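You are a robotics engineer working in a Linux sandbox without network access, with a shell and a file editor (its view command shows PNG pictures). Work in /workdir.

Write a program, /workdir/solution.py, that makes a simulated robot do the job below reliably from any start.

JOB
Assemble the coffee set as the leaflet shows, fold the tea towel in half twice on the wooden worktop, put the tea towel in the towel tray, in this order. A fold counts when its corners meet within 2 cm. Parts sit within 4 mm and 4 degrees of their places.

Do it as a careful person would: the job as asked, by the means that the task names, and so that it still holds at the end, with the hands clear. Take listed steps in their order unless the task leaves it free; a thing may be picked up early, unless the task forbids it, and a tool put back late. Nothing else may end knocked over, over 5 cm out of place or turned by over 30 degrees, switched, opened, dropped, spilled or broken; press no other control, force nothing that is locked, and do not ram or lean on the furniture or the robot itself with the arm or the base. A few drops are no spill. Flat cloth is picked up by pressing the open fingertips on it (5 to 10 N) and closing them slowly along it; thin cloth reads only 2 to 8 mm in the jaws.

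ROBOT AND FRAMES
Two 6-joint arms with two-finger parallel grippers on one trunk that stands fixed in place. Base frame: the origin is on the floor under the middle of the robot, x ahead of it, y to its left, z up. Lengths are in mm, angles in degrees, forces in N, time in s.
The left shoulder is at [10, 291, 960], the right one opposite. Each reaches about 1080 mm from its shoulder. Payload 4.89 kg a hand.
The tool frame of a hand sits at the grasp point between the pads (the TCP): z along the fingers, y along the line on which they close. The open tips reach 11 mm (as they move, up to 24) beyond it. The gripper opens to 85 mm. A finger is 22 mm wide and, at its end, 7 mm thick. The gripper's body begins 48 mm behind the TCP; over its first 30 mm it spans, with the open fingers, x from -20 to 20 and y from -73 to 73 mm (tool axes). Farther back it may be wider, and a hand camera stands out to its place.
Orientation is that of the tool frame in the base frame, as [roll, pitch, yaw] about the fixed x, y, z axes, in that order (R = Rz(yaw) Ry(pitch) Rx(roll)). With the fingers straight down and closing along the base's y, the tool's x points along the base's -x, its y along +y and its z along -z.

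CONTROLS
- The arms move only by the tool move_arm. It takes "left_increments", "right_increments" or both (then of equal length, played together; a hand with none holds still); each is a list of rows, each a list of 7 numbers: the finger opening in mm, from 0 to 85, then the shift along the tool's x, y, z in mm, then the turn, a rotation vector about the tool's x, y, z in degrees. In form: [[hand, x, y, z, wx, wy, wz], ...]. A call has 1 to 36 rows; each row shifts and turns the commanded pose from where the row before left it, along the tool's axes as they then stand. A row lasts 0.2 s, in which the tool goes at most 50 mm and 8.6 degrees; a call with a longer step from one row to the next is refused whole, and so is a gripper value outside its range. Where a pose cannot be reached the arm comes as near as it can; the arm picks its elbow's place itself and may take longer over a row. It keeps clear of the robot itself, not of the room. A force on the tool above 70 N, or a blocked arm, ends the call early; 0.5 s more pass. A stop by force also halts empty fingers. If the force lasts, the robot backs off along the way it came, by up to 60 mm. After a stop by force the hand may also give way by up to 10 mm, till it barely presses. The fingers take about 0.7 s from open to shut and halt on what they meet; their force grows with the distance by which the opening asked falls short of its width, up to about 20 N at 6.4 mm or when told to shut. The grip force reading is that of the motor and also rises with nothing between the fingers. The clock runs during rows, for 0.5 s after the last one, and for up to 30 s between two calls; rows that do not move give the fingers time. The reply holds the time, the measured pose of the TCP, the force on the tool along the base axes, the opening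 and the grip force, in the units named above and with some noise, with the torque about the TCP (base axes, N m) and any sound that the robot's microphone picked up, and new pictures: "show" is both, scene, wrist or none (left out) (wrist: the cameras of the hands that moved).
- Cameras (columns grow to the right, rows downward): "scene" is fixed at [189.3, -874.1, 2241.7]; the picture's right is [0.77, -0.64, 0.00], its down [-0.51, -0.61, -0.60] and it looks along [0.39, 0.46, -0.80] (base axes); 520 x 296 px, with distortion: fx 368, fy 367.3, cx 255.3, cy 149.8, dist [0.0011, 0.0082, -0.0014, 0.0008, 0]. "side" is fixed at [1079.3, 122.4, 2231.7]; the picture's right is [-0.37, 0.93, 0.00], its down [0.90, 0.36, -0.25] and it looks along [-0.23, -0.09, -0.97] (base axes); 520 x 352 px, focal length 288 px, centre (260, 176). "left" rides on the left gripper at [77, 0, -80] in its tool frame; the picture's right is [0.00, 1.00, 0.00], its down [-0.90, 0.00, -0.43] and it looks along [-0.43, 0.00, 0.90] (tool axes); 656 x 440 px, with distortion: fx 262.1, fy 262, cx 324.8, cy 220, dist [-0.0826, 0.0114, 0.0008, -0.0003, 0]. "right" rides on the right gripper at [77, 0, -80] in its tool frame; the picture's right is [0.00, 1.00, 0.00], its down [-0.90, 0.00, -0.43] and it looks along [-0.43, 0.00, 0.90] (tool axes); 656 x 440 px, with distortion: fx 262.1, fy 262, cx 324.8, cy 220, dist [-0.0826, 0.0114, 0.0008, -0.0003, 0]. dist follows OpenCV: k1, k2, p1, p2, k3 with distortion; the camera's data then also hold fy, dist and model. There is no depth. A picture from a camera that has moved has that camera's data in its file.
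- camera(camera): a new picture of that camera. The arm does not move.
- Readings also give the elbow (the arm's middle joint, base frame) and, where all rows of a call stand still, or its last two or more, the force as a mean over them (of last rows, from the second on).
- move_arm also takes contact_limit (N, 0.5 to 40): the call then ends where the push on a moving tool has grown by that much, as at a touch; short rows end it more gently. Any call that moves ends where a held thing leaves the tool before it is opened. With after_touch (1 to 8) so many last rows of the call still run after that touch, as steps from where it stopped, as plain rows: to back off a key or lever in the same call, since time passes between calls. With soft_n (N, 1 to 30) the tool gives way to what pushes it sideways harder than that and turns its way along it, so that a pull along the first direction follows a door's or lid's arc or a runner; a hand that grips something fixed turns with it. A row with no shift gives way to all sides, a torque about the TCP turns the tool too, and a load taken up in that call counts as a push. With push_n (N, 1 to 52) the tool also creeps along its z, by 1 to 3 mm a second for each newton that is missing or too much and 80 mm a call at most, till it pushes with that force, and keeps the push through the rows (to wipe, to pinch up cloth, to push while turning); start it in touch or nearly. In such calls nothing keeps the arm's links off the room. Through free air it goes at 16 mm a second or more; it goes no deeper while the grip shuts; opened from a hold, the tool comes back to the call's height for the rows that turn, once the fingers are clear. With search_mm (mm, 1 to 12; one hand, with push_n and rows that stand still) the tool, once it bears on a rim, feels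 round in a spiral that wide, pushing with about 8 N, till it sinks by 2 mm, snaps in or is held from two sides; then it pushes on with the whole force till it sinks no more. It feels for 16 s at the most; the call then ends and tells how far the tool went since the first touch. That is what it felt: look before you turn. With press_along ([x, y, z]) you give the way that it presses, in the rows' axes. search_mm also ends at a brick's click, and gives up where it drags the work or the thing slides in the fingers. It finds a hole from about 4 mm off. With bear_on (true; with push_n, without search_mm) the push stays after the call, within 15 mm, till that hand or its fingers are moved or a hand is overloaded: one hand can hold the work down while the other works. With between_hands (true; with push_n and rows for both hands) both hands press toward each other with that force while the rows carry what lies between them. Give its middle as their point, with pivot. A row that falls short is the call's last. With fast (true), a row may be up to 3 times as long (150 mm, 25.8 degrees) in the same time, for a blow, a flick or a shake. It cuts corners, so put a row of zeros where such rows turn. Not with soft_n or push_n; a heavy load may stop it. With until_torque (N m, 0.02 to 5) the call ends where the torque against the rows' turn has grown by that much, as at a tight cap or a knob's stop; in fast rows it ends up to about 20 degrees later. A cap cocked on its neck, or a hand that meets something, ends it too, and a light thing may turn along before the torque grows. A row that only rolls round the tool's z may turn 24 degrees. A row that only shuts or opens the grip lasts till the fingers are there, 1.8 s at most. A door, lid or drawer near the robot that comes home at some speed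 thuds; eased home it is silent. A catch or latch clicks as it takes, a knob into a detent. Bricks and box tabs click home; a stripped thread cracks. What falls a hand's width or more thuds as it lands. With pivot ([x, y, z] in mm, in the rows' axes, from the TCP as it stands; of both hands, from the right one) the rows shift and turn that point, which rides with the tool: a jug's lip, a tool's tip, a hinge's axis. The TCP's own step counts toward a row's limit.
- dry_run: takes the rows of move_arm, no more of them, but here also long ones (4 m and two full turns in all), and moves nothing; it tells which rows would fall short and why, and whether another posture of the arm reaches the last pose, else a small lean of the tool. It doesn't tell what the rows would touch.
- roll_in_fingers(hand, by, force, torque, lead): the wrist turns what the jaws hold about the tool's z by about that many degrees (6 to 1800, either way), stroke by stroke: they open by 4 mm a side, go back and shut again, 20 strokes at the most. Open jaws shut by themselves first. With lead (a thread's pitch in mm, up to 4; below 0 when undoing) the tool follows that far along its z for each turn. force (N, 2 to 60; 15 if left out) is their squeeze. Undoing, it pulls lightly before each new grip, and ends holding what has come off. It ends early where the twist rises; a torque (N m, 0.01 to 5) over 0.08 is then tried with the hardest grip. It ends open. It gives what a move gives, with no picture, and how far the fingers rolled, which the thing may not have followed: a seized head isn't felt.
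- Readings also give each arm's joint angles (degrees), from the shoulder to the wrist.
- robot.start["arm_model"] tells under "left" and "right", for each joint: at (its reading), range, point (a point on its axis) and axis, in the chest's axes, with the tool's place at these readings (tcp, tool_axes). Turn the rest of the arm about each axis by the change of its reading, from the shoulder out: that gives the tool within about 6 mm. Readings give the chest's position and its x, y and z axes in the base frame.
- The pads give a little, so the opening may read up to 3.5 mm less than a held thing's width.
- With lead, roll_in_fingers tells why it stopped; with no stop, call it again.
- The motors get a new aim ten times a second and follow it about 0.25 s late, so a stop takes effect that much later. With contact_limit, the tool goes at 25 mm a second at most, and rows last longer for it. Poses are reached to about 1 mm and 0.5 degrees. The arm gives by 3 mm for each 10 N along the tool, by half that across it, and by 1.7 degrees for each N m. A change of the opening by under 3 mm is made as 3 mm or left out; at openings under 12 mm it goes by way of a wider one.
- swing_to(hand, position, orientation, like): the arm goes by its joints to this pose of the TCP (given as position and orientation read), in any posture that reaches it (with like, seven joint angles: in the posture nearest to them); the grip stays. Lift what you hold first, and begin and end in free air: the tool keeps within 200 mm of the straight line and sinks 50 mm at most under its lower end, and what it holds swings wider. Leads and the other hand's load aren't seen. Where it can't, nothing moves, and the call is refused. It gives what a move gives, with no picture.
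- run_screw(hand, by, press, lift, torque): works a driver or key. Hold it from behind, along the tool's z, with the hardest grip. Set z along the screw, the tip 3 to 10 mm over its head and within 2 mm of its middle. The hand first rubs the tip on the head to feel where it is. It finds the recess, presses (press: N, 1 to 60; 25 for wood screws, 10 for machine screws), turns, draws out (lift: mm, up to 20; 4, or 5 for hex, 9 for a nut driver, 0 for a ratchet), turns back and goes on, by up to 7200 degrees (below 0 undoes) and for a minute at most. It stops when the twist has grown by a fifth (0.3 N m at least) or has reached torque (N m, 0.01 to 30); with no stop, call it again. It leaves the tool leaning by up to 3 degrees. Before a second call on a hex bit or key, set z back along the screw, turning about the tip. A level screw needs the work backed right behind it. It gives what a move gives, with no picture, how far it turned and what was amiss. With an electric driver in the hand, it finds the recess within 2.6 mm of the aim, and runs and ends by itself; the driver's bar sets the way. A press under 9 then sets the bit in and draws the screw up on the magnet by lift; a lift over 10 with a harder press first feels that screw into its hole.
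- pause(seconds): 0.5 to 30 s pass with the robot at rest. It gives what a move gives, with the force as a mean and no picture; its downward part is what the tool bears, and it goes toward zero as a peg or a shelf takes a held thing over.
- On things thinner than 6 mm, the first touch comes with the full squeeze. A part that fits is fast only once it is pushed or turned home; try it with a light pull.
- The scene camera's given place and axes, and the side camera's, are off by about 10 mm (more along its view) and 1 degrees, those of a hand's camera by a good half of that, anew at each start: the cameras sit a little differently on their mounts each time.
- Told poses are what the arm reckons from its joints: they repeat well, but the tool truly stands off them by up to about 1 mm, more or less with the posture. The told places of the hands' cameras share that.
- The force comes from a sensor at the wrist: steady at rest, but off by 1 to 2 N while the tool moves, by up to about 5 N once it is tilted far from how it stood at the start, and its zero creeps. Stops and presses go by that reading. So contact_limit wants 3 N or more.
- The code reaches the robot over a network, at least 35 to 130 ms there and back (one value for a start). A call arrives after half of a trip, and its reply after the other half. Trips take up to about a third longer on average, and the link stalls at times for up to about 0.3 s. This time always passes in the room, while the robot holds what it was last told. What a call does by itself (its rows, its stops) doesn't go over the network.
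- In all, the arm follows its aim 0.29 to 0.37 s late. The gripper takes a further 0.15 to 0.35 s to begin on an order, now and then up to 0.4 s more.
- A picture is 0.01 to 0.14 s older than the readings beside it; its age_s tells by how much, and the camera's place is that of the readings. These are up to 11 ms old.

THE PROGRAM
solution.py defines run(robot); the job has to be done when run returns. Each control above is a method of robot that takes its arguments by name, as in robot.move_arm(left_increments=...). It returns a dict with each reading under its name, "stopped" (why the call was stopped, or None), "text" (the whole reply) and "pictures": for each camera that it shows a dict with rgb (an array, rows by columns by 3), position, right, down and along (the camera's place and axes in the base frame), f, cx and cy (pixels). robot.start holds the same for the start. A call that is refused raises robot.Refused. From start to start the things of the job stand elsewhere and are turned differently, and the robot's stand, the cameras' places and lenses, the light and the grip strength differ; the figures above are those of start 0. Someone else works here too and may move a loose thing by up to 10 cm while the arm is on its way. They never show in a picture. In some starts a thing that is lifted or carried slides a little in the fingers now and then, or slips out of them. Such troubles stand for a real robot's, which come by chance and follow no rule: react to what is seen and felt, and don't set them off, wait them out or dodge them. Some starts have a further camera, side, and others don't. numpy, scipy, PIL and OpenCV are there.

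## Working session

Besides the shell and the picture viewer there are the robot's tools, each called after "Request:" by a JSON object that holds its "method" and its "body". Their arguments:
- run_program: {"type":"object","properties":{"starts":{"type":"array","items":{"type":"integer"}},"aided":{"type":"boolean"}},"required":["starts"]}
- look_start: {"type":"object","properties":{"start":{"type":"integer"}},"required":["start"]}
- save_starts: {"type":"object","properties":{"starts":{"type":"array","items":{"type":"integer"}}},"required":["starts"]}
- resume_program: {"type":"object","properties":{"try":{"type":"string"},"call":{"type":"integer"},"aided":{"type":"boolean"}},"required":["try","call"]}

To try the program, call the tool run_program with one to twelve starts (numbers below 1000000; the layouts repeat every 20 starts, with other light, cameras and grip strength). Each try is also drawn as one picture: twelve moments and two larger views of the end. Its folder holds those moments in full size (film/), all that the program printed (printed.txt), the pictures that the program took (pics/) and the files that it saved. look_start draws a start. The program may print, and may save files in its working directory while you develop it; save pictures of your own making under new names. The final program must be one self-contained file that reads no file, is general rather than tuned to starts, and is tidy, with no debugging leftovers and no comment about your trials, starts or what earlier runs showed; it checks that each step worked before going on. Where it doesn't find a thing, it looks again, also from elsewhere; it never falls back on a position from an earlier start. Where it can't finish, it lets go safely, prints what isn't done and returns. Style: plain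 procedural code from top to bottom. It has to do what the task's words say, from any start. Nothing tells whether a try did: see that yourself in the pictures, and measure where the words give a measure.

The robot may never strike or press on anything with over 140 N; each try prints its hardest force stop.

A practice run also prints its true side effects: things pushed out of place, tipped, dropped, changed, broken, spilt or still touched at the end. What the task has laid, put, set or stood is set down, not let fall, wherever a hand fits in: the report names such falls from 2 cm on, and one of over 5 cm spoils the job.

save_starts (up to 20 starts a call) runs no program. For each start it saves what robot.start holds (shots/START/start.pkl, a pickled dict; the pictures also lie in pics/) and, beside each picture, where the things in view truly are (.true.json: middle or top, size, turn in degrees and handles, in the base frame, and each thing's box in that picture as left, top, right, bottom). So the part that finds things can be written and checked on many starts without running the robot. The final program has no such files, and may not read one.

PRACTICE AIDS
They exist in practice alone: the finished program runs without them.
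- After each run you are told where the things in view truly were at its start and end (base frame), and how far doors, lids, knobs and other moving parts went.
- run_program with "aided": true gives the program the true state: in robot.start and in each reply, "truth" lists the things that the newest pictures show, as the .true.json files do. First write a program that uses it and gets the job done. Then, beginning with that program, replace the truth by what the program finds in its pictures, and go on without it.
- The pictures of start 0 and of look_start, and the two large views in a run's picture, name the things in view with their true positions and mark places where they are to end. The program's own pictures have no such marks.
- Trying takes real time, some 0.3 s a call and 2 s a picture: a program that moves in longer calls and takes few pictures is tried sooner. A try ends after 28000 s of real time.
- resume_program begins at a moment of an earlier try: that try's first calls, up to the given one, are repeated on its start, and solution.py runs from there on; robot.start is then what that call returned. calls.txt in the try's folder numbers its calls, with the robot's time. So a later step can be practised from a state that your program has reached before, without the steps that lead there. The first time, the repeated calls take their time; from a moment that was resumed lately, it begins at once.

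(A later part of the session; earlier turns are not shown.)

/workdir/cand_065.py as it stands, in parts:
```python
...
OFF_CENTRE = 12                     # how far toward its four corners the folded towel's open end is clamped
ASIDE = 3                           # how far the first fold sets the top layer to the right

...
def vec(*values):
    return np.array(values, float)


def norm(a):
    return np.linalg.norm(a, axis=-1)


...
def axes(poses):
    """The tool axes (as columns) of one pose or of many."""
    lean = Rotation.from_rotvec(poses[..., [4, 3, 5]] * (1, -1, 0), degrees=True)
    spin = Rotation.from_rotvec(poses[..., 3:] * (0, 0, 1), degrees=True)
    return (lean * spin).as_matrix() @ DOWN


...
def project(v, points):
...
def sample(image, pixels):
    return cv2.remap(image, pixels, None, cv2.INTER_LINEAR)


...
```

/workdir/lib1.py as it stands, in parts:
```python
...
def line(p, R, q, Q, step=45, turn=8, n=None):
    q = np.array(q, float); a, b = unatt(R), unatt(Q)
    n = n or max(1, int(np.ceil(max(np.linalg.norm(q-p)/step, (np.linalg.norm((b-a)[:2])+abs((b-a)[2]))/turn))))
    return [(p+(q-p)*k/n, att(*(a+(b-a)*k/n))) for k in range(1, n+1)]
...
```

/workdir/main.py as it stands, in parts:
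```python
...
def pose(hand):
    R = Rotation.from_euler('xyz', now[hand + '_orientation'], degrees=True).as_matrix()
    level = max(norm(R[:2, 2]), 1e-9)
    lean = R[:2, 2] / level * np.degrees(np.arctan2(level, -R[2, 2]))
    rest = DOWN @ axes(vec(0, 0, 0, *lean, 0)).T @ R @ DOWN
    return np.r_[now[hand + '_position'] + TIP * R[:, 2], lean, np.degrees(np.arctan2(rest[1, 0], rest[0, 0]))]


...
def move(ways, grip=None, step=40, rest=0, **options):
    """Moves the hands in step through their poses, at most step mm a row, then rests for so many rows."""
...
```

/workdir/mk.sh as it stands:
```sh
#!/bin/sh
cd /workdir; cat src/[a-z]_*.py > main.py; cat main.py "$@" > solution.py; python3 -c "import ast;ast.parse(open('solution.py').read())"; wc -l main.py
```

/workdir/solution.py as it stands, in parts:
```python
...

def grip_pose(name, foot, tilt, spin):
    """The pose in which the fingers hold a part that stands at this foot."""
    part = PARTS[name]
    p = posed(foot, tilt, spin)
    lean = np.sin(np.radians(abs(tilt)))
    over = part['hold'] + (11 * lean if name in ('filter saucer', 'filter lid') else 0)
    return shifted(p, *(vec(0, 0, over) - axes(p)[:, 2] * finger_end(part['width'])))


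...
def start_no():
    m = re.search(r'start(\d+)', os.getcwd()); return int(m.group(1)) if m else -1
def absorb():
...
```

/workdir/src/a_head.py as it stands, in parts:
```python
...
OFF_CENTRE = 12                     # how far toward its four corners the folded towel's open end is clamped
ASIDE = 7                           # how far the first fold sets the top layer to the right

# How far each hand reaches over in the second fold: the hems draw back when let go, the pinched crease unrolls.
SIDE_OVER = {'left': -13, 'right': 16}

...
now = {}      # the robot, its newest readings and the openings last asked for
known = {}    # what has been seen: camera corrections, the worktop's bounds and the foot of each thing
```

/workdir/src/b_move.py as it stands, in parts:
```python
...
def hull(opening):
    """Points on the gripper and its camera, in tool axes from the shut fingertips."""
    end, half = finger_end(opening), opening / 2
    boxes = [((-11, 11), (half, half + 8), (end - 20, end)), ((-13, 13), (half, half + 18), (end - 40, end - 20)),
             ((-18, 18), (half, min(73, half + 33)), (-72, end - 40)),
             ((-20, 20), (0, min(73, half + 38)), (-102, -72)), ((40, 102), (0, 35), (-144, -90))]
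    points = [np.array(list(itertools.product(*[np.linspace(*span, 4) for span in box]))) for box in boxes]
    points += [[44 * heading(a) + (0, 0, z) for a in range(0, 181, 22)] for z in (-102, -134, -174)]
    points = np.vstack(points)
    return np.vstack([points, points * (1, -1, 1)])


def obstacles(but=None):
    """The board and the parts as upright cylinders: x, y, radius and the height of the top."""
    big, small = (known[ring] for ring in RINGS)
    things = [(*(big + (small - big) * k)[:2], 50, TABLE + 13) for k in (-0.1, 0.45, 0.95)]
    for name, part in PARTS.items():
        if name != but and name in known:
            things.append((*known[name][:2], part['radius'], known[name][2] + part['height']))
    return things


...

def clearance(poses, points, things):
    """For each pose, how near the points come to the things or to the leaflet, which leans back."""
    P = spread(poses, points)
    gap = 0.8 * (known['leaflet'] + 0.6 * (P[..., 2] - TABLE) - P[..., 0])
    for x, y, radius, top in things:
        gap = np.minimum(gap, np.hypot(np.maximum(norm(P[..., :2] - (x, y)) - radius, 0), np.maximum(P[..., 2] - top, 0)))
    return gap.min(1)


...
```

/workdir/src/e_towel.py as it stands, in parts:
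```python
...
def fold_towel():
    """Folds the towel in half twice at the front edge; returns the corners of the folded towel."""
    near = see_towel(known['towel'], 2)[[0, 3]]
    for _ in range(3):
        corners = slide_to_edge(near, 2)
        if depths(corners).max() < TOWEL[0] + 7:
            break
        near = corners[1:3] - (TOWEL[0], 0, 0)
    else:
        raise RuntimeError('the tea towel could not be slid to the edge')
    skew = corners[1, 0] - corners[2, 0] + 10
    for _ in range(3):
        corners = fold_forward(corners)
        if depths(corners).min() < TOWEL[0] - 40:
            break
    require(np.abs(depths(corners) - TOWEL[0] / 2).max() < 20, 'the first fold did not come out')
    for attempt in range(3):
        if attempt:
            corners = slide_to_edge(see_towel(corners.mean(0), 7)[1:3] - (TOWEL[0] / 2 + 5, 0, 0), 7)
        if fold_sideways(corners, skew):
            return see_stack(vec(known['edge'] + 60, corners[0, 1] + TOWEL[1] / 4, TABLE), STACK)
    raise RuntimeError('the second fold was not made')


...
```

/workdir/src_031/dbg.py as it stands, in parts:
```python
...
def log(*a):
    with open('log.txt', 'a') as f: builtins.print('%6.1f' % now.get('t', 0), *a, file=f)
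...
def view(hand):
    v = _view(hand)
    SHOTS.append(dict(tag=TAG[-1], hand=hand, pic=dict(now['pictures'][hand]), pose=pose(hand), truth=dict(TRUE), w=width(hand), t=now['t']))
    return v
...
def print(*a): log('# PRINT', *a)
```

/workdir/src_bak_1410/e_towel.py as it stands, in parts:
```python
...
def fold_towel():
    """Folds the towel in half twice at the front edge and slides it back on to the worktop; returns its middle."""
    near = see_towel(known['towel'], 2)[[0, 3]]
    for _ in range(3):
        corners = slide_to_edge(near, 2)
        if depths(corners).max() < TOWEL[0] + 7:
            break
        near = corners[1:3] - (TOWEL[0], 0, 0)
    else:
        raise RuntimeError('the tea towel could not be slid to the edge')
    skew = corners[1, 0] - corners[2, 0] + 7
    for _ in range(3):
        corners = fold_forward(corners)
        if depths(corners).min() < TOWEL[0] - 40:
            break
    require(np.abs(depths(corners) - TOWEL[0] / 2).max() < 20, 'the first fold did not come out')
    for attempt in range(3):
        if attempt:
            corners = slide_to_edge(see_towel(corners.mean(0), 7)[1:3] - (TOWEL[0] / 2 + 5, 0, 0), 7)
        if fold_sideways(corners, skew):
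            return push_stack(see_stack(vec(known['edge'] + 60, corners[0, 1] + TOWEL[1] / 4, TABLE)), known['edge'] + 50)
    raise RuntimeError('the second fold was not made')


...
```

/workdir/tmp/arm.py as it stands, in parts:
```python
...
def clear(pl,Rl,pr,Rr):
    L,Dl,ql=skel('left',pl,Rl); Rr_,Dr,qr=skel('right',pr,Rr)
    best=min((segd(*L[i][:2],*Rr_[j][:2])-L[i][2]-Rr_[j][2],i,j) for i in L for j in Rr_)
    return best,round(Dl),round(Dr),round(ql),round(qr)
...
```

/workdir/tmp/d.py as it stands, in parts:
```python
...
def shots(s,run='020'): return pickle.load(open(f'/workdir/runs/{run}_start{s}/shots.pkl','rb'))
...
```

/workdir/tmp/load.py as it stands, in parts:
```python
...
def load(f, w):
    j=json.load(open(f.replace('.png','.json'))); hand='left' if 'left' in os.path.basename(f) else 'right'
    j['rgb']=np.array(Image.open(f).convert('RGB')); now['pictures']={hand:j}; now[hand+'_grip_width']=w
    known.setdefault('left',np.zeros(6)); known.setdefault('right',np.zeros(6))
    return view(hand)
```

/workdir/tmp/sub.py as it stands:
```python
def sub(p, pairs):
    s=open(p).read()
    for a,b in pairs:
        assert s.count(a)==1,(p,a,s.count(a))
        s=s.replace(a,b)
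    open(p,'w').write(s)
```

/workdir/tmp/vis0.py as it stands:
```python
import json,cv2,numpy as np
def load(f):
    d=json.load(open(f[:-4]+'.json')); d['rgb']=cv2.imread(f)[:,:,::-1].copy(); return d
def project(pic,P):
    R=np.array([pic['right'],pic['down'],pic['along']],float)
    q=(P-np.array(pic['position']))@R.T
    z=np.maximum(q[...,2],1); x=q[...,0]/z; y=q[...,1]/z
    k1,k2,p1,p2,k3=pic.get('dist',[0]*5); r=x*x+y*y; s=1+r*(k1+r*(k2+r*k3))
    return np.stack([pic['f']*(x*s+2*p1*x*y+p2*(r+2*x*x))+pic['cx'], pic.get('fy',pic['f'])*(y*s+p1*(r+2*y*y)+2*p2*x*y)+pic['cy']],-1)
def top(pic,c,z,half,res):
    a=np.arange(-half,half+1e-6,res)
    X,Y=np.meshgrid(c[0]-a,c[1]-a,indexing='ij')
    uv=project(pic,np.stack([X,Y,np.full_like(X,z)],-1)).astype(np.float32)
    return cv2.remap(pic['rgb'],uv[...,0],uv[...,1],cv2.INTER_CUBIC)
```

```bash
cd /workdir && python3 - <<'E'
import pickle,numpy as np
np.set_printoptions(precision=1,suppress=True,linewidth=200)
S=pickle.load(open('runs/068_start2285/shots.pkl','rb'))
last=None
for s in S['shots']:
    t=s['truth'].get('filter lid')
    if t and s['t']>120: print(round(s['t'],1),s['tag'],s['hand'],s['pose'],t['centre'],t['yaw'],t['tilt'],t['foot_top_z'])
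print({k:v for k,v in S['known'].items()})
E
tail -42 runs/068_start2285/log.txt | head -30 | cut -c1-220
```

```text
125.0 board_in_place filter lid right [ 730.  -201.5 1078.2    0.    -0.     0. ] [729.0, -202.0, 1076.0] -137.0 0 [1062.0, 1090.0]
132.9 put filter lid right [ 729.6 -200.8 1098.2    0.    -0.     0. ] [728.0, -201.0, 1049.0] -137.0 0 [1035.0, 1062.0]
135.2 pick milk pot right [ 642.2 -140.9 1002.4    1.8    0.3    0. ] [728.0, -201.0, 1049.0] -137.0 0 [1035.0, 1062.0]
144.7 board_in_place milk pot right [ 728.5 -121.5  962.7    1.1   -1.9  -70.1] [728.0, -201.0, 1049.0] -137.0 0 [1035.0, 1062.0]
158.5 put milk pot right [ 727.5 -120.1  996.8    0.8   -1.9  -70.1] [732.0, -203.0, 1053.0] -125.0 10 [1035.0, 1072.0]
164.5 see_towel  left [ 756.3  309.3 1116.    -0.    -0.1   -0.2] [732.0, -203.0, 1053.0] -125.0 10 [1035.0, 1072.0]
164.5 see_towel  right [ 742.9  -11.1 1115.3   -0.    -0.1   -0. ] [732.0, -203.0, 1053.0] -125.0 10 [1035.0, 1072.0]
179.5 see_towel  left [ 651.4  308.6 1116.    -0.     0.2    0. ] [732.0, -203.0, 1053.0] -125.0 10 [1035.0, 1072.0]
179.5 see_towel  right [ 651.4  -10.4 1116.1   -0.1    0.    -0.1] [732.0, -203.0, 1053.0] -125.0 10 [1035.0, 1072.0]
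203.2 see_towel  left [ 651.2  311.7 1115.9    0.1   -0.3    0.3] [732.0, -203.0, 1053.0] -125.0 10 [1035.0, 1072.0]
203.2 see_towel  right [ 650.8   -8.8 1116.6    0.3    0.2   -0.4] [732.0, -203.0, 1053.0] -125.0 10 [1035.0, 1072.0]
246.3 see_stack  left [ 638.4  127.4 1095.9   -0.     0.1    0.4] [732.0, -203.0, 1053.0] -125.0 10 [1035.0, 1072.0]
248.2 see_stack  left [ 637.8  -29.2 1096.9   -0.     0.1    0. ] [732.0, -203.0, 1053.0] -125.0 10 [1035.0, 1072.0]
265.8 see_tray  left [ 746.1  507.5 1166.5   -0.2    0.2   -0.1] [732.0, -203.0, 1053.0] -125.0 10 [1035.0, 1072.0]
268.9 see_stack  left [ 713.6  144.5 1096.6    0.1   -0.    -0.1] [732.0, -203.0, 1053.0] -125.0 10 [1035.0, 1072.0]
270.9 see_stack  left [ 713.   -11.6 1095.8    0.1    0.    -0. ] [732.0, -203.0, 1053.0] -125.0 10 [1035.0, 1072.0]
324.3 see_stack  left [ 761.2  586.4 1095.7    0.1   -0.3   -0. ] [732.0, -203.0, 1053.0] -125.0 10 [1035.0, 1072.0]
326.2 see_stack  left [ 762.1  429.9 1097.     0.1   -0.1    0.1] [732.0, -203.0, 1053.0] -125.0 10 [1035.0, 1072.0]
326.2 is_in_tray  left [ 762.1  429.9 1097.     0.1   -0.1    0.1] [732.0, -203.0, 1053.0] -125.0 10 [1035.0, 1072.0]
{'left': array([-3.1, -5.9, -8.2, -0.5, -0.1, -0.2]), 'right': array([ 2. ,  0.2, -6.2, -0.2, -0.3,  0.5]), 'edge': np.float64(574.0), 'tasting glass': array([ 730. , -200.5,  918.3]), 'filter saucer': array([ 730., -200.,  982.]), 'filter chamber': array([ 730. , -201. ,  989.7]), 'filter press': array([ 729.5, -201.5,  992.3]), 'filter lid': array([ 729. , -201. , 1035.4]), 'milk pot': array([ 729., -121.,  918.]), 'big ring': array([ 729.5, -201. ,  910. ]), 'small ring': array([ 728.5, -122. ,  910. ]), 'tray': array([756.9, 507.8, 910. ]), 'tray turn': -5.710594177246094, 'leaflet': np.float64(975.5), 'towel': array([841.4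, 149.7, 910. ])}
 100.5 # set_down filter press -> [ 729.8 -201.  1023.3    0.     0.     0. ] cpu 0.0 in hand [ 1.3 -0.4 30.8] held [ 0.3 -0.  31. ] tilt 1 w 11.6
 100.5 # board_in_place filter press -> True cpu 0.0 
 105.3 # touch_down -> 0.10 cpu 0.0 
 112.7 # is_seated [D] filter press -> True cpu 0.0 seen [ 0.  -0.5  0. ] true [-0.6 -0.5] z[992.0, 1033.0] tilt 0
 112.7 # put filter press -> True cpu 0.1 
 112.7 # plan_grip filter lid -> [0,0,0] cpu 0.2 
 118.8   play pick filter lid True None ('right', '[ 632.1 -368.8  926.     0.    -0.     0. ]', 'to', '[ 632. -369.  926.    0.    0.    0.]', 'F', [0.5, 0.0, 0.7], 'w', 37.6)
 121.0 # pick filter lid -> [0,0] cpu 0.3 ('err [1. 0.] z[910.0, 937.0] tilt 0', 15.8)
 125.0 # set_down filter lid -> [ 729.5 -201.  1051.4    0.     0.     0. ] cpu 0.0 in hand [ 1.  -0.5 15.7] held [ 0. -0. 16.] tilt 0 w 15.8
 125.0 # board_in_place filter lid -> True cpu 0.0 
 127.6 # touch_down -> -0.10 cpu 0.0 
 132.9 # is_seated [D] filter lid -> True cpu 0.0 seen [-0.5  0.   0. ] true [-1.6  0.5] z[1035.0, 1062.0] tilt 0
 132.9 # put filter lid -> True cpu 0.1 
 132.9 # plan_grip milk pot -> [2,0,-70] cpu 0.3 
 138.9   play pick milk pot True None ('right', '[ 641.2 -142.6  922.4    1.5   -0.1   -0. ]', 'to', '[ 641.6 -143.   922.3    2.     0.     0. ]', 'F', [0.5, 0.0, 0.7], 'w', 58.4)
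 141.1 # pick milk pot -> [2,-70] cpu 0.4 ('err [0.5 0. ] z[910.0, 954.0] tilt 0', 36.0)
 144.7 # set_down milk pot -> [ 728.4 -121.6  930.4    0.7   -1.9  -70. ] cpu 0.0 in hand [ 1.1 -0.4 11.7] held [ 0.1 -0.  12.4] tilt 1 w 36.0
 144.7 # board_in_place milk pot -> True cpu 0.0 
 147.3 # touch_down -> 3.71 cpu 0.0 
 149.9 # touch_down -> 4.40 cpu 0.0 
 152.8 # touch_down -> 0.01 cpu 0.0 
 158.5 # is_seated [D] milk pot -> True cpu 0.0 seen [0.5 1.  0. ] true [-0.2  1.5] z[918.0, 962.0] tilt 0
 158.5 # put milk pot -> True cpu 0.1 
 164.5 # see_towel -> (713,-52) (965,-48) (965,347) (721,349) cpu 0.2 TRUE (712,-54,1) (1013,-57,1) (1022,346,1) (721,348,1)
 179.5 # see_towel -> (563,-49) (845,-47) (844,353) (560,350) cpu 0.2 TRUE (561,-55,-25) (845,-51,1) (844,352,1) (557,347,-24)
 189.1 # pinch [left,right] 36 -> True cpu 0.0 [2.0, 2.0]
 194.3 # carry -> True cpu 0.0 
 203.2 # see_towel -> (564,-51) (705,-50) (702,354) (555,343) cpu 0.2 TRUE c0(-14,-56,-8) c1(+17,-1,11) c3(-11,346,-1) c2-c3(-5,-6,9) top 15 MAX 17
 214.2   play take_hems right True None ('right', '[572.5 329.7 914.   88.    0.5  90.3]', 'to', '[572.  329.2 913.   88.    0.   90. ]', 'F', [-2.9, -2.8, 1.3], 'w', 50.5)
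 215.9 # take_hems right -> True cpu 0.0 (2.3, '')
```

View /workdir/runs/068_start2285/film.png

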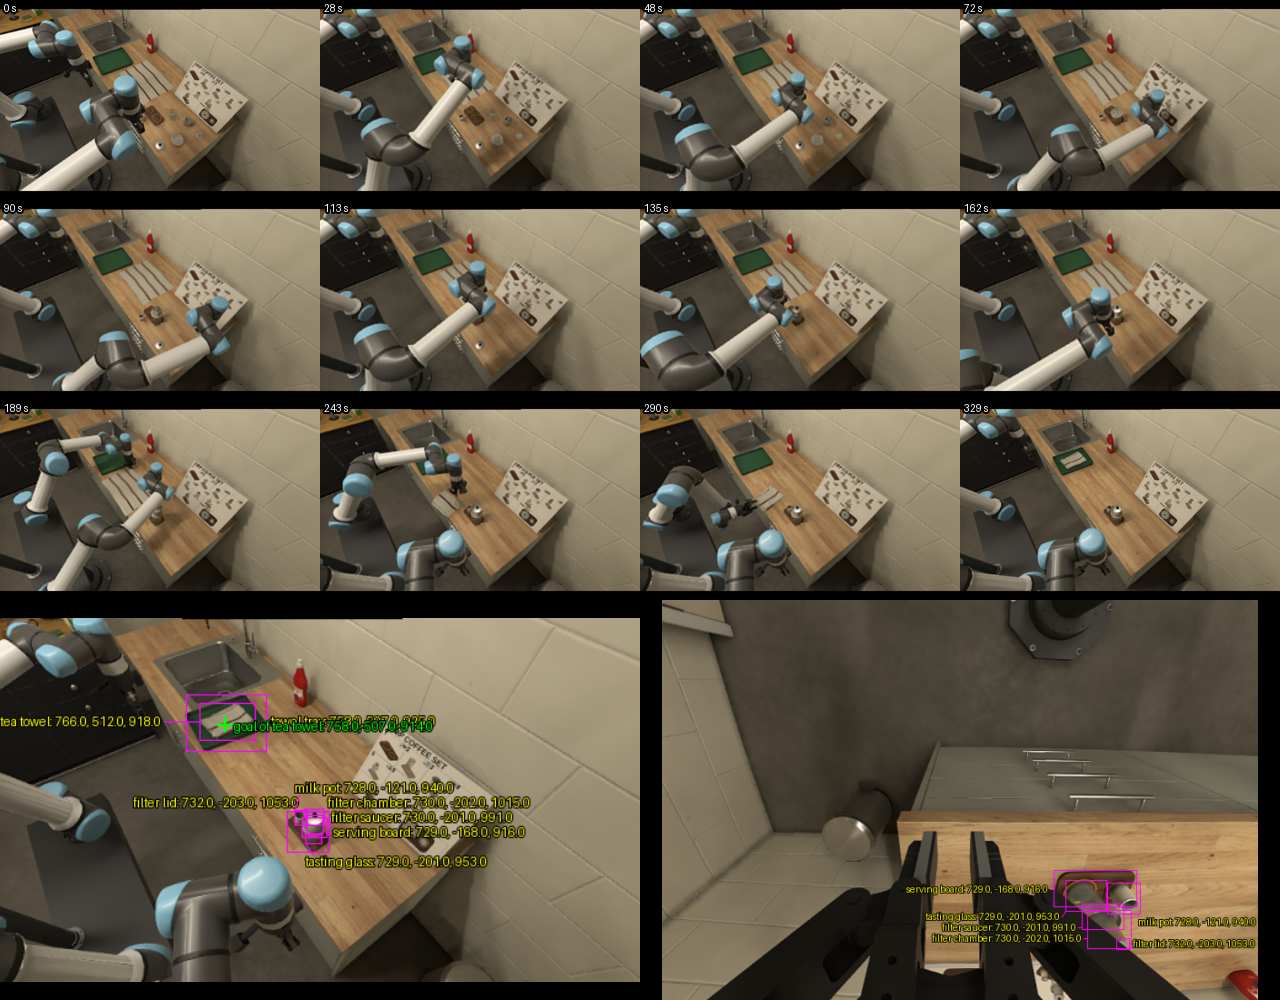

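```bash
cd /workdir && cat > tmp/pot.py <<'E'
import re,glob,pickle,numpy as np,sys
src=open('cand_065.py').read(); exec(src)
np.set_printoptions(precision=1,suppress=True,linewidth=200)
R=[]
for f in sorted(glob.glob('runs/0*_start*/log.txt')):
    L=open(f).read()
    m=list(re.finditer(r'set_down milk pot -> \[(.*?)\]',L))
    if not m: continue
    try: S=pickle.load(open(f.replace('log.txt','shots.pkl'),'rb'))
    except Exception: continue
    p=np.array(m[-1].group(1).split(),float); rest=L[m[-1].end():]; rest=rest[:rest.find('put milk pot')]
    taps=[float(x) for x in re.findall(r'touch_down -> (\S+)',rest)]
    tr=[s['truth'] for s in S['shots'] if s['tag']=='put milk pot']
    if not tr or 'filter lid' not in tr[-1]: continue
    lid=tr[-1]['filter lid']; b=[s['truth'] for s in S['shots'] if s['tag']=='board_in_place milk pot'][-1]['filter lid']
    c=vec(*b['centre'][:2],1040); q=(c-p[:3])@axes(p)
    R.append((round(norm(q[:2])-28,1),f[5:18],'dir %.0f'%np.degrees(np.arctan2(q[1],q[0])),'z %.0f'%q[2],'taps',taps,'lid tilt',lid['tilt'],'moved',vec(*lid['centre'])-b['centre'],p[3:]))
print(len(R))
for r in sorted(R,key=lambda r:r[0])[:70]: print(*r)
E
python3 tmp/pot.py
```

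```text
102
47.9 068_start2294 dir -147 z -112 taps [7.5, 1.0] lid tilt 0 moved [-2.  0.  0.] [   1.3    1.5 -130. ]
49.3 021_start44/l dir -162 z -109 taps [] lid tilt 0 moved [-1.  0.  0.] [   0.    0. -160.]
51.8 028_start251/ dir -169 z -107 taps [] lid tilt 0 moved [ 1. -1.  0.] [2. 0. 0.]
51.8 035_start504/ dir -161 z -109 taps [7.21, 7.61, 6.51, 6.61, 6.61, 6.21, 6.81] lid tilt 0 moved [-2.  0.  0.] [   0.    0. -160.]
52.2 038_start744/ dir -160 z -110 taps [6.6, 7.7, 5.8, 6.8, 6.5, 4.5] lid tilt 0 moved [-1.  0.  0.] [   0.    0. -160.]
52.3 039_start744/ dir -160 z -110 taps [7.2, 7.7, 4.7] lid tilt 0 moved [-1.  1.  0.] [   0.    0. -160.]
52.4 029_start277/ dir -163 z -109 taps [6.9, 7.1, 6.7, 7.2, 6.8, 7.0, 7.1] lid tilt 0 moved [0. 0. 0.] [  0.   0. -50.]
52.7 064_start2124 dir -161 z -110 taps [7.4, 6.7, 6.6, 7.3, 7.3, 7.3, 6.6] lid tilt 0 moved [ 0.  0. -4.] [   0.    0. -160.]
53.1 029_start275/ dir -165 z -107 taps [3.7, 4.1, 0.2] lid tilt 0 moved [ 1. -1.  0.] [  1.   -1.7 -60. ]
53.1 039_start768/ dir 163 z -107 taps [5.1, 6.0, 4.39, 4.9, -0.2] lid tilt 0 moved [1. 2. 0.] [ 1.   1.7 60. ]
53.3 029_start273/ dir 148 z -107 taps [-0.1] lid tilt 0 moved [0. 0. 0.] [ 1.   1.7 60. ]
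53.3 035_start507/ dir 157 z -107 taps [3.8, 4.0, 0.1] lid tilt 0 moved [-1.  2.  0.] [ 0.7  1.9 70. ]
53.3 038_start759/ dir 161 z -107 taps [4.3, 4.51, 0.2] lid tilt 0 moved [1. 1. 0.] [ 0.7  1.9 70. ]
53.4 064_start2139 dir 161 z -107 taps [5.3, 5.5, -0.1] lid tilt 0 moved [1. 2. 0.] [ 0.7  1.9 70. ]
53.5 039_start773/ dir 158 z -107 taps [4.9, 5.7, 0.31] lid tilt 0 moved [0. 1. 0.] [ 0.7  1.9 70. ]
53.5 061_start972/ dir -163 z -107 taps [4.8, 5.4, -0.1] lid tilt 0 moved [-3.  1.  0.] [  -1.5   -1.3 -140. ]
53.6 021_start47/l dir 165 z -107 taps [] lid tilt 0 moved [1. 2. 0.] [ 0.3  2.  80. ]
53.6 028_start248/ dir 163 z -107 taps [] lid tilt 0 moved [ 2.  2. -4.] [ 1.   1.7 60. ]
53.6 035_start505/ dir -161 z -107 taps [4.2, 5.2, 0.3] lid tilt 0 moved [0. 0. 0.] [  0.7  -1.9 -70. ]
53.6 035_start519/ dir 160 z -107 taps [3.81, 5.6, -0.0] lid tilt 0 moved [0. 2. 0.] [ 0.7  1.9 70. ]
53.7 028_start253/ dir 168 z -106 taps [] lid tilt 0 moved [0. 1. 0.] [ 0.3  2.  80. ]
53.7 038_start757/ dir -163 z -108 taps [4.31, 5.7, 0.1] lid tilt 0 moved [ 0. -2.  0.] [  1.3  -1.5 -50. ]
53.7 061_start979/ dir 161 z -107 taps [3.1, 4.9, 0.6] lid tilt 0 moved [1. 0. 0.] [ 0.7  1.9 70. ]
53.8 021_start49/l dir -176 z -107 taps [] lid tilt 0 moved [0. 0. 0.] [2. 0. 0.]
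53.8 028_start252/ dir -162 z -107 taps [] lid tilt 0 moved [-1. -1.  0.] [  -1.5   -1.3 -140. ]
53.8 035_start503/ dir -163 z -107 taps [-0.2] lid tilt 0 moved [-1.  1.  0.] [  -1.9   -0.7 -160. ]
53.8 061_start997/ dir -164 z -107 taps [3.9, 4.7, 0.0] lid tilt 0 moved [ 0. -1.  0.] [  1.3  -1.5 -50. ]
53.8 064_start2127 dir 166 z -107 taps [11.2, 11.3, 11.91, 11.5, 11.21, 11.4, 11.21] lid tilt 0 moved [0. 0. 0.] [ 0.3  2.  80. ]
53.8 068_start2283 dir -164 z -107 taps [0.2] lid tilt 0 moved [-3.  1.  0.] [  -1.9   -0.7 -160. ]
53.9 029_start268/ dir 165 z -107 taps [0.4] lid tilt 0 moved [1. 2. 0.] [ 1.   1.7 60. ]
53.9 035_start511/ dir -169 z -107 taps [3.7, -0.1] lid tilt 0 moved [2. 1. 0.] [2. 0. 0.]
53.9 064_start2138 dir -174 z -107 taps [-0.0] lid tilt 0 moved [0. 0. 0.] [2. 0. 0.]
54.0 035_start508/ dir 165 z -106 taps [2.9, 3.5, 0.1] lid tilt 0 moved [1. 1. 0.] [ 1.   1.7 60. ]
54.0 038_start743/ dir -163 z -107 taps [4.7, 4.8, -0.1] lid tilt 0 moved [-1.  0.  0.] [  -1.9   -0.7 -160. ]
54.1 021_start42/l dir 157 z -108 taps [] lid tilt 0 moved [0. 0. 0.] [ 0.7  1.9 70. ]
54.1 039_start779/ dir 162 z -107 taps [-0.2] lid tilt 0 moved [0. 2. 0.] [ 0.7  1.9 70. ]
54.1 068_start2297 dir -164 z -106 taps [3.5, 4.01, 0.1] lid tilt 0 moved [ 1. -2.  0.] [  1.3  -1.5 -50. ]
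54.2 028_start241/ dir 162 z -107 taps [] lid tilt 0 moved [1. 2. 0.] [ 0.7  1.9 70. ]
54.2 035_start517/ dir -163 z -107 taps [4.9, -0.09] lid tilt 0 moved [ 2. -1.  0.] [  1.3  -1.5 -50. ]
54.2 038_start748/ dir 164 z -107 taps [5.1, 5.6, -0.3] lid tilt 0 moved [1. 0. 0.] [ 1.   1.7 60. ]
54.2 039_start761/ dir 161 z -107 taps [0.0] lid tilt 0 moved [0. 0. 0.] [ 0.7  1.9 70. ]
54.2 068_start2289 dir -175 z -107 taps [0.2] lid tilt 0 moved [0. 0. 0.] [2. 0. 0.]
54.3 021_start41/l dir 161 z -107 taps [] lid tilt 0 moved [0. 0. 0.] [ 0.7  1.9 70. ]
54.3 021_start46/l dir 160 z -107 taps [] lid tilt 0 moved [0. 0. 0.] [ 1.   1.7 60. ]
54.3 068_start2293 dir 158 z -107 taps [3.6, 4.71, 0.0] lid tilt 0 moved [-2.  2.  0.] [ 0.7  1.9 70. ]
54.4 028_start245/ dir -163 z -107 taps [] lid tilt 0 moved [ 0. -1.  0.] [  0.7  -1.9 -70. ]
54.4 035_start515/ dir -165 z -107 taps [-0.4] lid tilt 0 moved [ 1. -3.  0.] [  1.   -1.7 -60. ]
54.4 064_start2125 dir -162 z -107 taps [4.8, 5.2, 0.19] lid tilt 0 moved [ 0. -2.  0.] [  0.7  -1.9 -70. ]
54.4 064_start2133 dir 166 z -107 taps [-0.1] lid tilt 0 moved [0. 1. 0.] [ 0.3  2.  80. ]
54.5 021_start40/l dir 164 z -107 taps [] lid tilt 0 moved [0. 0. 0.] [ 0.3  2.  80. ]
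54.5 068_start2287 dir 157 z -107 taps [0.0] lid tilt 0 moved [0. 0. 0.] [ 0.7  1.9 70. ]
54.6 038_start749/ dir -175 z -106 taps [0.01] lid tilt 0 moved [0. 0. 0.] [2. 0. 0.]
54.6 039_start777/ dir -163 z -107 taps [5.1, 5.0, 0.1] lid tilt 0 moved [0. 0. 0.] [  1.3  -1.5 -50. ]
54.6 061_start987/ dir 166 z -107 taps [-0.2] lid tilt 0 moved [0. 0. 0.] [ 0.3  2.  80. ]
54.6 061_start989/ dir -175 z -106 taps [-0.1] lid tilt 0 moved [0. 0. 0.] [2. 0. 0.]
54.6 061_start993/ dir 157 z -107 taps [0.1] lid tilt 0 moved [0. 1. 0.] [ 0.7  1.9 70. ]
54.7 021_start55/l dir -165 z -107 taps [] lid tilt 0 moved [0. 0. 0.] [  1.   -1.7 -60. ]
54.7 038_start752/ dir -162 z -107 taps [4.6, 5.1, -0.1] lid tilt 0 moved [ 0. -1.  0.] [  -1.5   -1.3 -140. ]
54.7 061_start965/ dir -162 z -107 taps [4.5, 5.4, -0.1] lid tilt 0 moved [0. 0. 0.] [  0.7  -1.9 -70. ]
54.7 068_start2299 dir 161 z -107 taps [0.3] lid tilt 0 moved [0. 0. 0.] [ 0.7  1.9 70. ]
54.8 021_start48/l dir 166 z -107 taps [] lid tilt 0 moved [0. 0. 0.] [ 1.   1.7 60. ]
54.8 035_start513/ dir 168 z -106 taps [3.2, 4.7, 0.79] lid tilt 0 moved [-1.  0.  0.] [ 0.3  2.  80. ]
54.8 038_start745/ dir -162 z -108 taps [5.5, 6.0, 0.2] lid tilt 0 moved [-1. -1.  0.] [  0.7  -1.9 -70. ]
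54.8 038_start750/ dir 162 z -107 taps [0.5] lid tilt 0 moved [0. 0. 0.] [2. 0. 0.]
54.8 039_start752/ dir -162 z -107 taps [5.8, 5.8, -0.2] lid tilt 0 moved [0. 0. 0.] [  -1.5   -1.3 -140. ]
54.8 061_start983/ dir -162 z -107 taps [0.1] lid tilt 0 moved [-1.  0.  0.] [  -1.9   -0.7 -160. ]
54.8 064_start2121 dir 161 z -107 taps [0.1] lid tilt 0 moved [0. 0. 0.] [ 0.7  1.9 70. ]
54.8 064_start2136 dir 161 z -107 taps [4.01, 4.6, 0.41] lid tilt 0 moved [0. 0. 0.] [ 0.7  1.9 70. ]
54.8 068_start2280 dir 166 z -107 taps [4.7, 4.9, -0.4] lid tilt 0 moved [0. 1. 0.] [ 0.3  2.  80. ]
54.9 039_start763/ dir -163 z -107 taps [4.7, 4.21, -0.2] lid tilt 0 moved [-1.  0.  0.] [  -1.9   -0.7 -160. ]
```

```bash
cd /workdir && cat tmp/hullview.py | head -40; ls runs/068_start2285/film runs/068_start2285/pics | head -70; grep -n "" runs/068_start2285/calls.txt | sed -n 55,72p | cut -c1-200
```

```text
import sys,pickle; sys.path.insert(0,'/workdir/tmp')
from vis0 import *
from scipy.spatial.transform import Rotation as Ro
sh=pickle.load(open('/workdir/runs/020_start31/shots.pkl','rb'))
tiles=[]
for tag in ['s0','over tasting glass','around filter lid','over filter press']:
    s=[s for s in sh if s['tag']==tag][0]
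    im=s['pic']['rgb'][:,:,::-1].copy()
    im=np.clip(255*(im/255.)**0.6,0,255).astype(np.uint8)
    for k in range(0,656,50): cv2.line(im,(k,0),(k,439),(255,255,0),1); cv2.putText(im,str(k),(k+2,12),0,0.4,(0,0,255))
    for k in range(0,440,50): cv2.line(im,(0,k),(655,k),(255,255,0),1); cv2.putText(im,str(k),(2,k+12),0,0.4,(0,0,255))
    cv2.putText(im,'%s w=%.0f'%(tag,s['w']),(200,40),0,0.6,(0,0,255),2)
    tiles.append(im)
cv2.imwrite('/workdir/tmp/a.png',np.vstack([np.hstack(tiles[:2]),np.hstack(tiles[2:])]))
runs/068_start2285/film:
00_0s.png
01_28s.png
02_48s.png
03_72s.png
04_90s.png
05_113s.png
06_135s.png
07_162s.png
08_189s.png
09_243s.png
10_290s.png
11_329s.png

runs/068_start2285/pics:
000_left.json
000_left.png
000_right.json
000_right.png
000_scene.json
000_scene.png
000_side.json
000_side.png
001_left.json
001_left.png
001_right.json
001_right.png
002_left.json
002_left.png
002_right.json
002_right.png
004_left.json
004_left.png
004_right.json
004_right.png
005_left.json
005_left.png
005_right.json
005_right.png
007_left.json
007_left.png
007_right.json
007_right.png
010_right.json
010_right.png
015_right.json
015_right.png
021_right.json
021_right.png
023_right.json
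023_right.png
028_right.json
028_right.png
034_right.json
034_right.png
036_right.json
036_right.png
041_right.json
041_right.png
048_right.json
048_right.png
049_right.json
049_right.png
055_right.json
055_right.png
062_right.json
062_right.png
064_right.json
064_right.png
069_right.json
55:55 130.0 s move_arm
56:56 131.2 s move_arm
57:57 132.9 s move_arm
58:58 135.2 s move_arm
59:59 136.6 s move_arm
60:60 138.9 s move_arm
61:61 141.1 s move_arm
62:62 144.7 s move_arm
63:63 147.3 s move_arm
64:64 148.4 s move_arm
65:65 149.9 s move_arm
66:66 151.1 s move_arm
67:67 152.8 s move_arm
68:68 154.1 s move_arm
69:69 155.7 s move_arm
70:70 156.8 s move_arm
71:71 158.5 s move_arm
72:72 161.5 s move_arm
```

```bash
cd /workdir && python3 - <<'E'
exec(open('tmp/sub.py').read())
sub('src/a_head.py',[("ASIDE = 7 ","ASIDE = 3 "),("{'left': -13, 'right': 16}","{'left': -14, 'right': 13}")])
sub('src/e_towel.py',[("skew = corners[1, 0] - corners[2, 0] + 10","skew = corners[1, 0] - corners[2, 0] + 7")])
E
cat > tmp/var.py <<'E'
def _run(robot):
    now.clear(); now.update(robot.start, robot=robot, left_asked=85, right_asked=85)
    known.clear(); known.update(left=np.zeros(6), right=np.zeros(6))
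    move({'left': vec(520, 300, 1230, 0, 0, -45), 'right': vec(520, -300, 1130, 0, 0, 0)})
    move({'left': vec(520, 110, 1245, 0, -64.5, -90), 'right': vec(520, -60, 1110, 0, 0, 0)}, grip=48)
    for spin in (0, 30, 60, 90, -45, -90):
        move({'right': vec(520, -60, 1110, 0, 0, spin), 'left': pose('left')}, rest=2, show='wrist')
        TAG.append('spin %d' % spin); view('left'); SHOTS[-1]['other'] = pose('right'); TAG.pop()
E
./mk.sh src/dbg.py src/dbg2.py tmp/var.py
```

```text
1009 main.py
```

Request:
{"method": "run_program", "body": {"starts": [2300], "aided": true}}

```text
start 2300: the program ran to its end; ended at 21 s after 8 calls; force stops 0; side effects: none; picture: runs/069_start2300/film.png
truly, at the start (base frame, mm): serving board middle [790.0, -372.0, 916.0], turned -84.0 degrees; tasting glass middle [705.0, -215.0, 945.0], turned 51.0 degrees; filter saucer middle [912.0, -424.0, 919.0], turned -157.0 degrees; filter chamber middle [664.0, -522.0, 936.0], turned 176.0 degrees; filter press middle [765.0, -549.0, 930.0], turned -149.0 degrees; filter lid middle [666.0, -414.0, 923.0], turned 2.0 degrees; milk pot middle [814.0, -162.0, 932.0], turned -63.0 degrees; tea towel middle [883.0, 91.0, 911.0], its own corners [[720.0, -110.0, 911.0], [1021.0, -120.0, 911.0], [1039.0, 283.0, 911.0], [738.0, 292.0, 911.0]], 100% lying open; wooden worktop top [890.0, -9.0, 910.0], turned -90.0 degrees; towel tray top [823.0, 460.0, 914.0], turned -91.0 degrees
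truly, at the end (base frame, mm): serving board middle [790.0, -372.0, 916.0], turned -84.0 degrees; tasting glass middle [705.0, -215.0, 945.0], turned 51.0 degrees; filter saucer middle [912.0, -424.0, 919.0], turned -157.0 degrees; filter chamber middle [664.0, -522.0, 936.0], turned 176.0 degrees; filter press middle [765.0, -549.0, 930.0], turned -149.0 degrees; filter lid middle [666.0, -414.0, 923.0], turned 2.0 degrees; milk pot middle [814.0, -162.0, 932.0], turned -63.0 degrees; tea towel middle [883.0, 91.0, 911.0], its own corners [[720.0, -110.0, 911.0], [1021.0, -120.0, 911.0], [1039.0, 283.0, 911.0], [738.0, 292.0, 911.0]], 100% lying open; wooden worktop top [890.0, -9.0, 910.0], turned -90.0 degrees; towel tray top [823.0, 460.0, 914.0], turned -91.0 degrees
```

```bash
cd /workdir && cat runs/069_start2300/log.txt | cut -c1-200; cat > tmp/hv.py <<'E'
import pickle,numpy as np,cv2
exec(open('cand_065.py').read())
S=pickle.load(open('runs/069_start2300/shots.pkl','rb'))['shots']
known.update(left=np.zeros(6))
tiles=[]
for s in S:
    now.update(pictures={'left':s['pic']},left_grip_width=48); v=view('left')
    p=s['other']
    x,z=np.meshgrid(np.arange(-130,130,0.6),np.arange(290,-20,-0.6))
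    P=p[:3]+np.stack([x,0*x,z],-1)
    im=sample(s['pic']['rgb'][:,:,::-1].copy(),project(v,P))
    im=np.clip(255*(im/255.)**0.5,0,255).astype(np.uint8)
    for k in range(-100,101,50): cv2.line(im,(int((k+130)/.6),0),(int((k+130)/.6),600),(255,255,0),1); cv2.putText(im,str(k),(int((k+130)/.6)+2,12),0,0.4,(0,0,255))
    for k in range(0,290,50): cv2.line(im,(0,int((290-k)/.6)),(600,int((290-k)/.6)),(255,255,0),1); cv2.putText(im,str(k),(2,int((290-k)/.6)-2),0,0.4,(0,0,255))
    cv2.putText(im,s['tag'],(150,40),0,0.6,(0,0,255),2)
    tiles.append(im)
cv2.imwrite('tmp/a.png',np.vstack([np.hstack(tiles[:3]),np.hstack(tiles[3:])]))
E
python3 tmp/hv.py
```

```text
  20.7 # over
```

View /workdir/tmp/a.png

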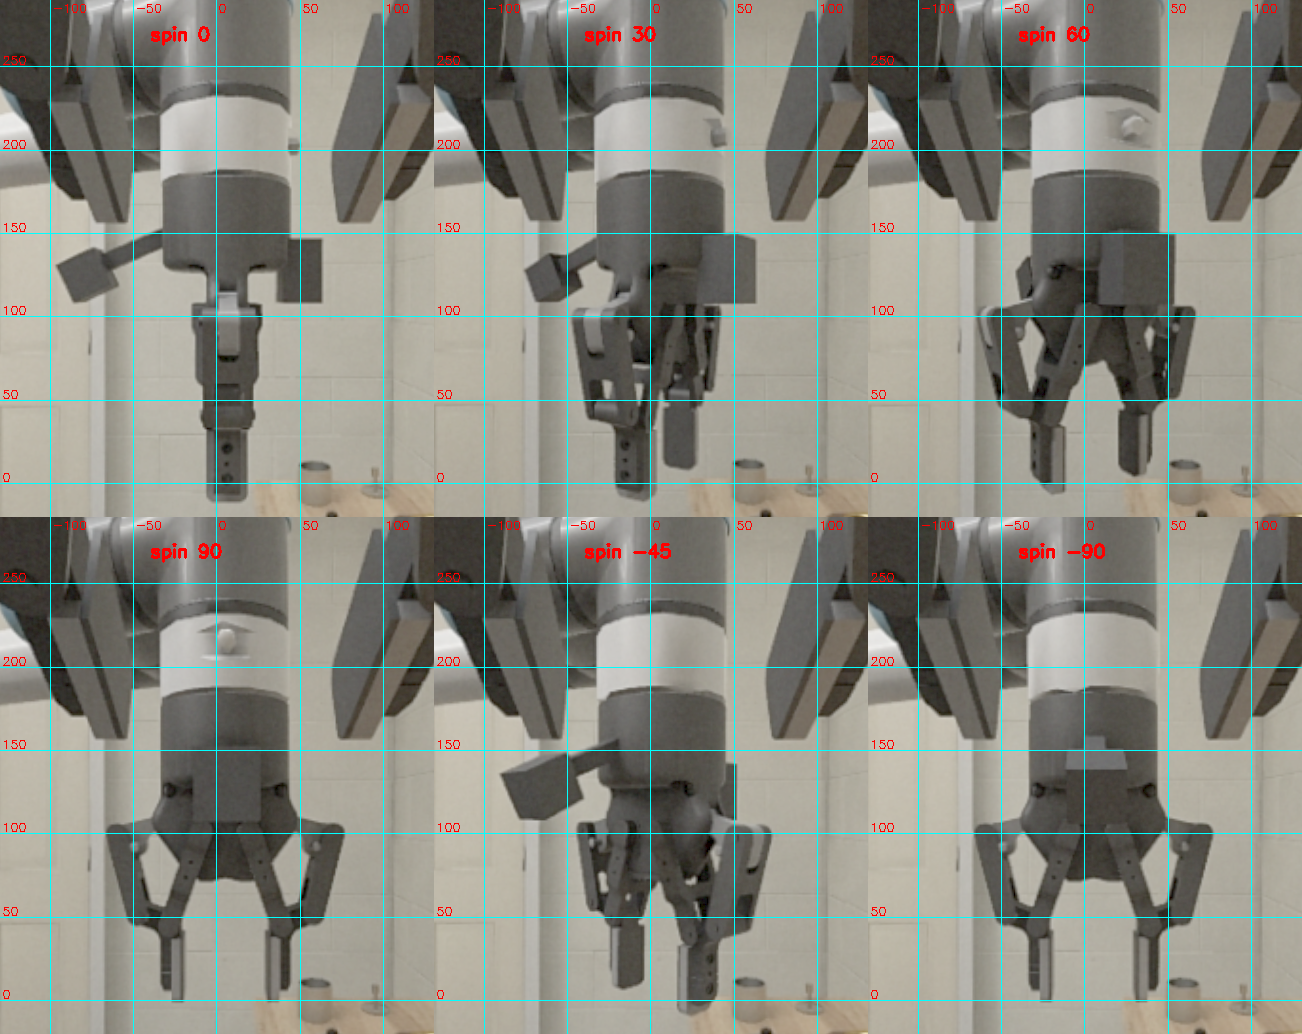

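```bash
cd /workdir && python3 - <<'E'
exec(open('tmp/sub.py').read())
sub('src/b_move.py',[("""             ((-20, 20), (0, min(73, half + 38)), (-102, -72)), ((40, 102), (0, 35), (-144, -90))]""",
"""             ((-20, 20), (0, min(73, half + 38)), (-102, -72)), ((40, 102), (0, 35), (-144, -90)),
             ((-55, -38), (0, 18), (-146, -104))]"""),
('"""Points on the gripper and its camera, in tool axes from the shut fingertips."""','"""Points on the gripper, its camera and the box at its back, in tool axes from the shut fingertips."""')])
E
./mk.sh; cat > tmp/plans.py <<'E'
import re,glob,pickle,sys,numpy as np
old={}; exec(open('cand_065.py').read(),old)
new={}; exec(open('solution.py').read(),new)
np.set_printoptions(precision=1,suppress=True,linewidth=200)
seen=set()
for f in sorted(glob.glob('runs/0[3-6]*_start*/log.txt'),reverse=True):
    no=int(re.search(r'start(\d+)',f).group(1))
    if no%20 in seen or 'put milk pot -> True' not in open(f).read(): continue
    S=pickle.load(open(f.replace('log.txt','shots.pkl'),'rb'))
    tr=[s['truth'] for s in S['shots'] if s['tag']=='survey '][-1] if 0 else S['shots'][9]['truth']
    if not all(n in tr for n in new['PARTS']): continue
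    seen.add(no%20); out=[]
    for M in (old,new):
        M['known'].clear(); M['known'].update(S['known'])
        for n in M['PARTS']: M['known'][n]=np.r_[tr[n]['centre'][:2],910.]
    for n,part in new['PARTS'].items():
        r=[]
        for M in (old,new):
            t,s,ss=M['plan_grip'](n)
            N=new
            under=[th for th in N['obstacles'](n) if np.hypot(*(np.array(th[:2])-N['seat_of'](n)[:2]))<10]
            c1=N['clearance'](N['grip_pose'](n,N['known'][n],t,s)[None],N['hull'](part['opening']),N['obstacles'](n))[0]
            p=N['grip_pose'](n,N['seat_of'](n),t,ss)
            c2=N['clearance'](p[None],N['hull'](part['width']+12),[th for th in N['obstacles'](n) if th not in under])[0]
            r.append('(%d,%d,%d|%.0f,%.0f|%d)'%(t,s,ss,c1,c2,N['stretch']('right',N['shifted'](p,z=70))))
        if r[0]!=r[1]: out.append(n.split()[1]+' '+' > '.join(r))
        for M in (old,new): M['known'][n]=M['seat_of'](n)
    print(no%20,*out)
E
python3 tmp/plans.py | sort -n
```

```text
1010 main.py
0 pot (2,0,80|71,0|691) > (8,0,90|71,10|694)
1 pot (2,0,70|51,0|717) > (8,0,90|63,11|720)
2 pot (2,0,70|75,0|641) > (8,0,90|74,11|647)
3 pot (2,0,-160|67,0|782) > (8,0,-140|67,9|802)
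4 pot (0,0,-160|65,0|799) > (0,0,0|65,0|799)
5 pot (2,0,-70|27,0|691) > (8,0,-90|29,11|706)
7 pot (2,0,70|26,0|668) > (8,0,90|22,11|672)
8 pot (2,0,60|39,0|612) > (8,0,70|41,10|603)
9 pot (2,0,0|54,0|697) > (8,0,0|55,11|667)
10 pot (2,0,0|49,0|563) > (8,0,20|40,11|535)
11 pot (2,30,-10|19,0|629) > (8,30,-10|14,11|600)
12 pot (2,-10,-140|17,0|771) > (8,-10,-160|17,10|801)
13 pot (2,0,70|66,0|704) > (8,0,90|78,11|703)
14 pot (-2,0,-130|89,0|802) > (2,0,0|97,0|800)
15 pot (2,0,-60|181,0|792) > (8,0,-70|185,11|791)
16 pot (2,0,70|59,0|683) > (8,0,90|59,11|685)
17 pot (2,0,-50|56,0|639) > (8,0,-70|53,11|642)
18 pot (2,0,0|54,0|634) > (8,0,0|55,10|605)
19 pot (2,10,70|19,0|693) > (8,-20,90|15,11|691)
```

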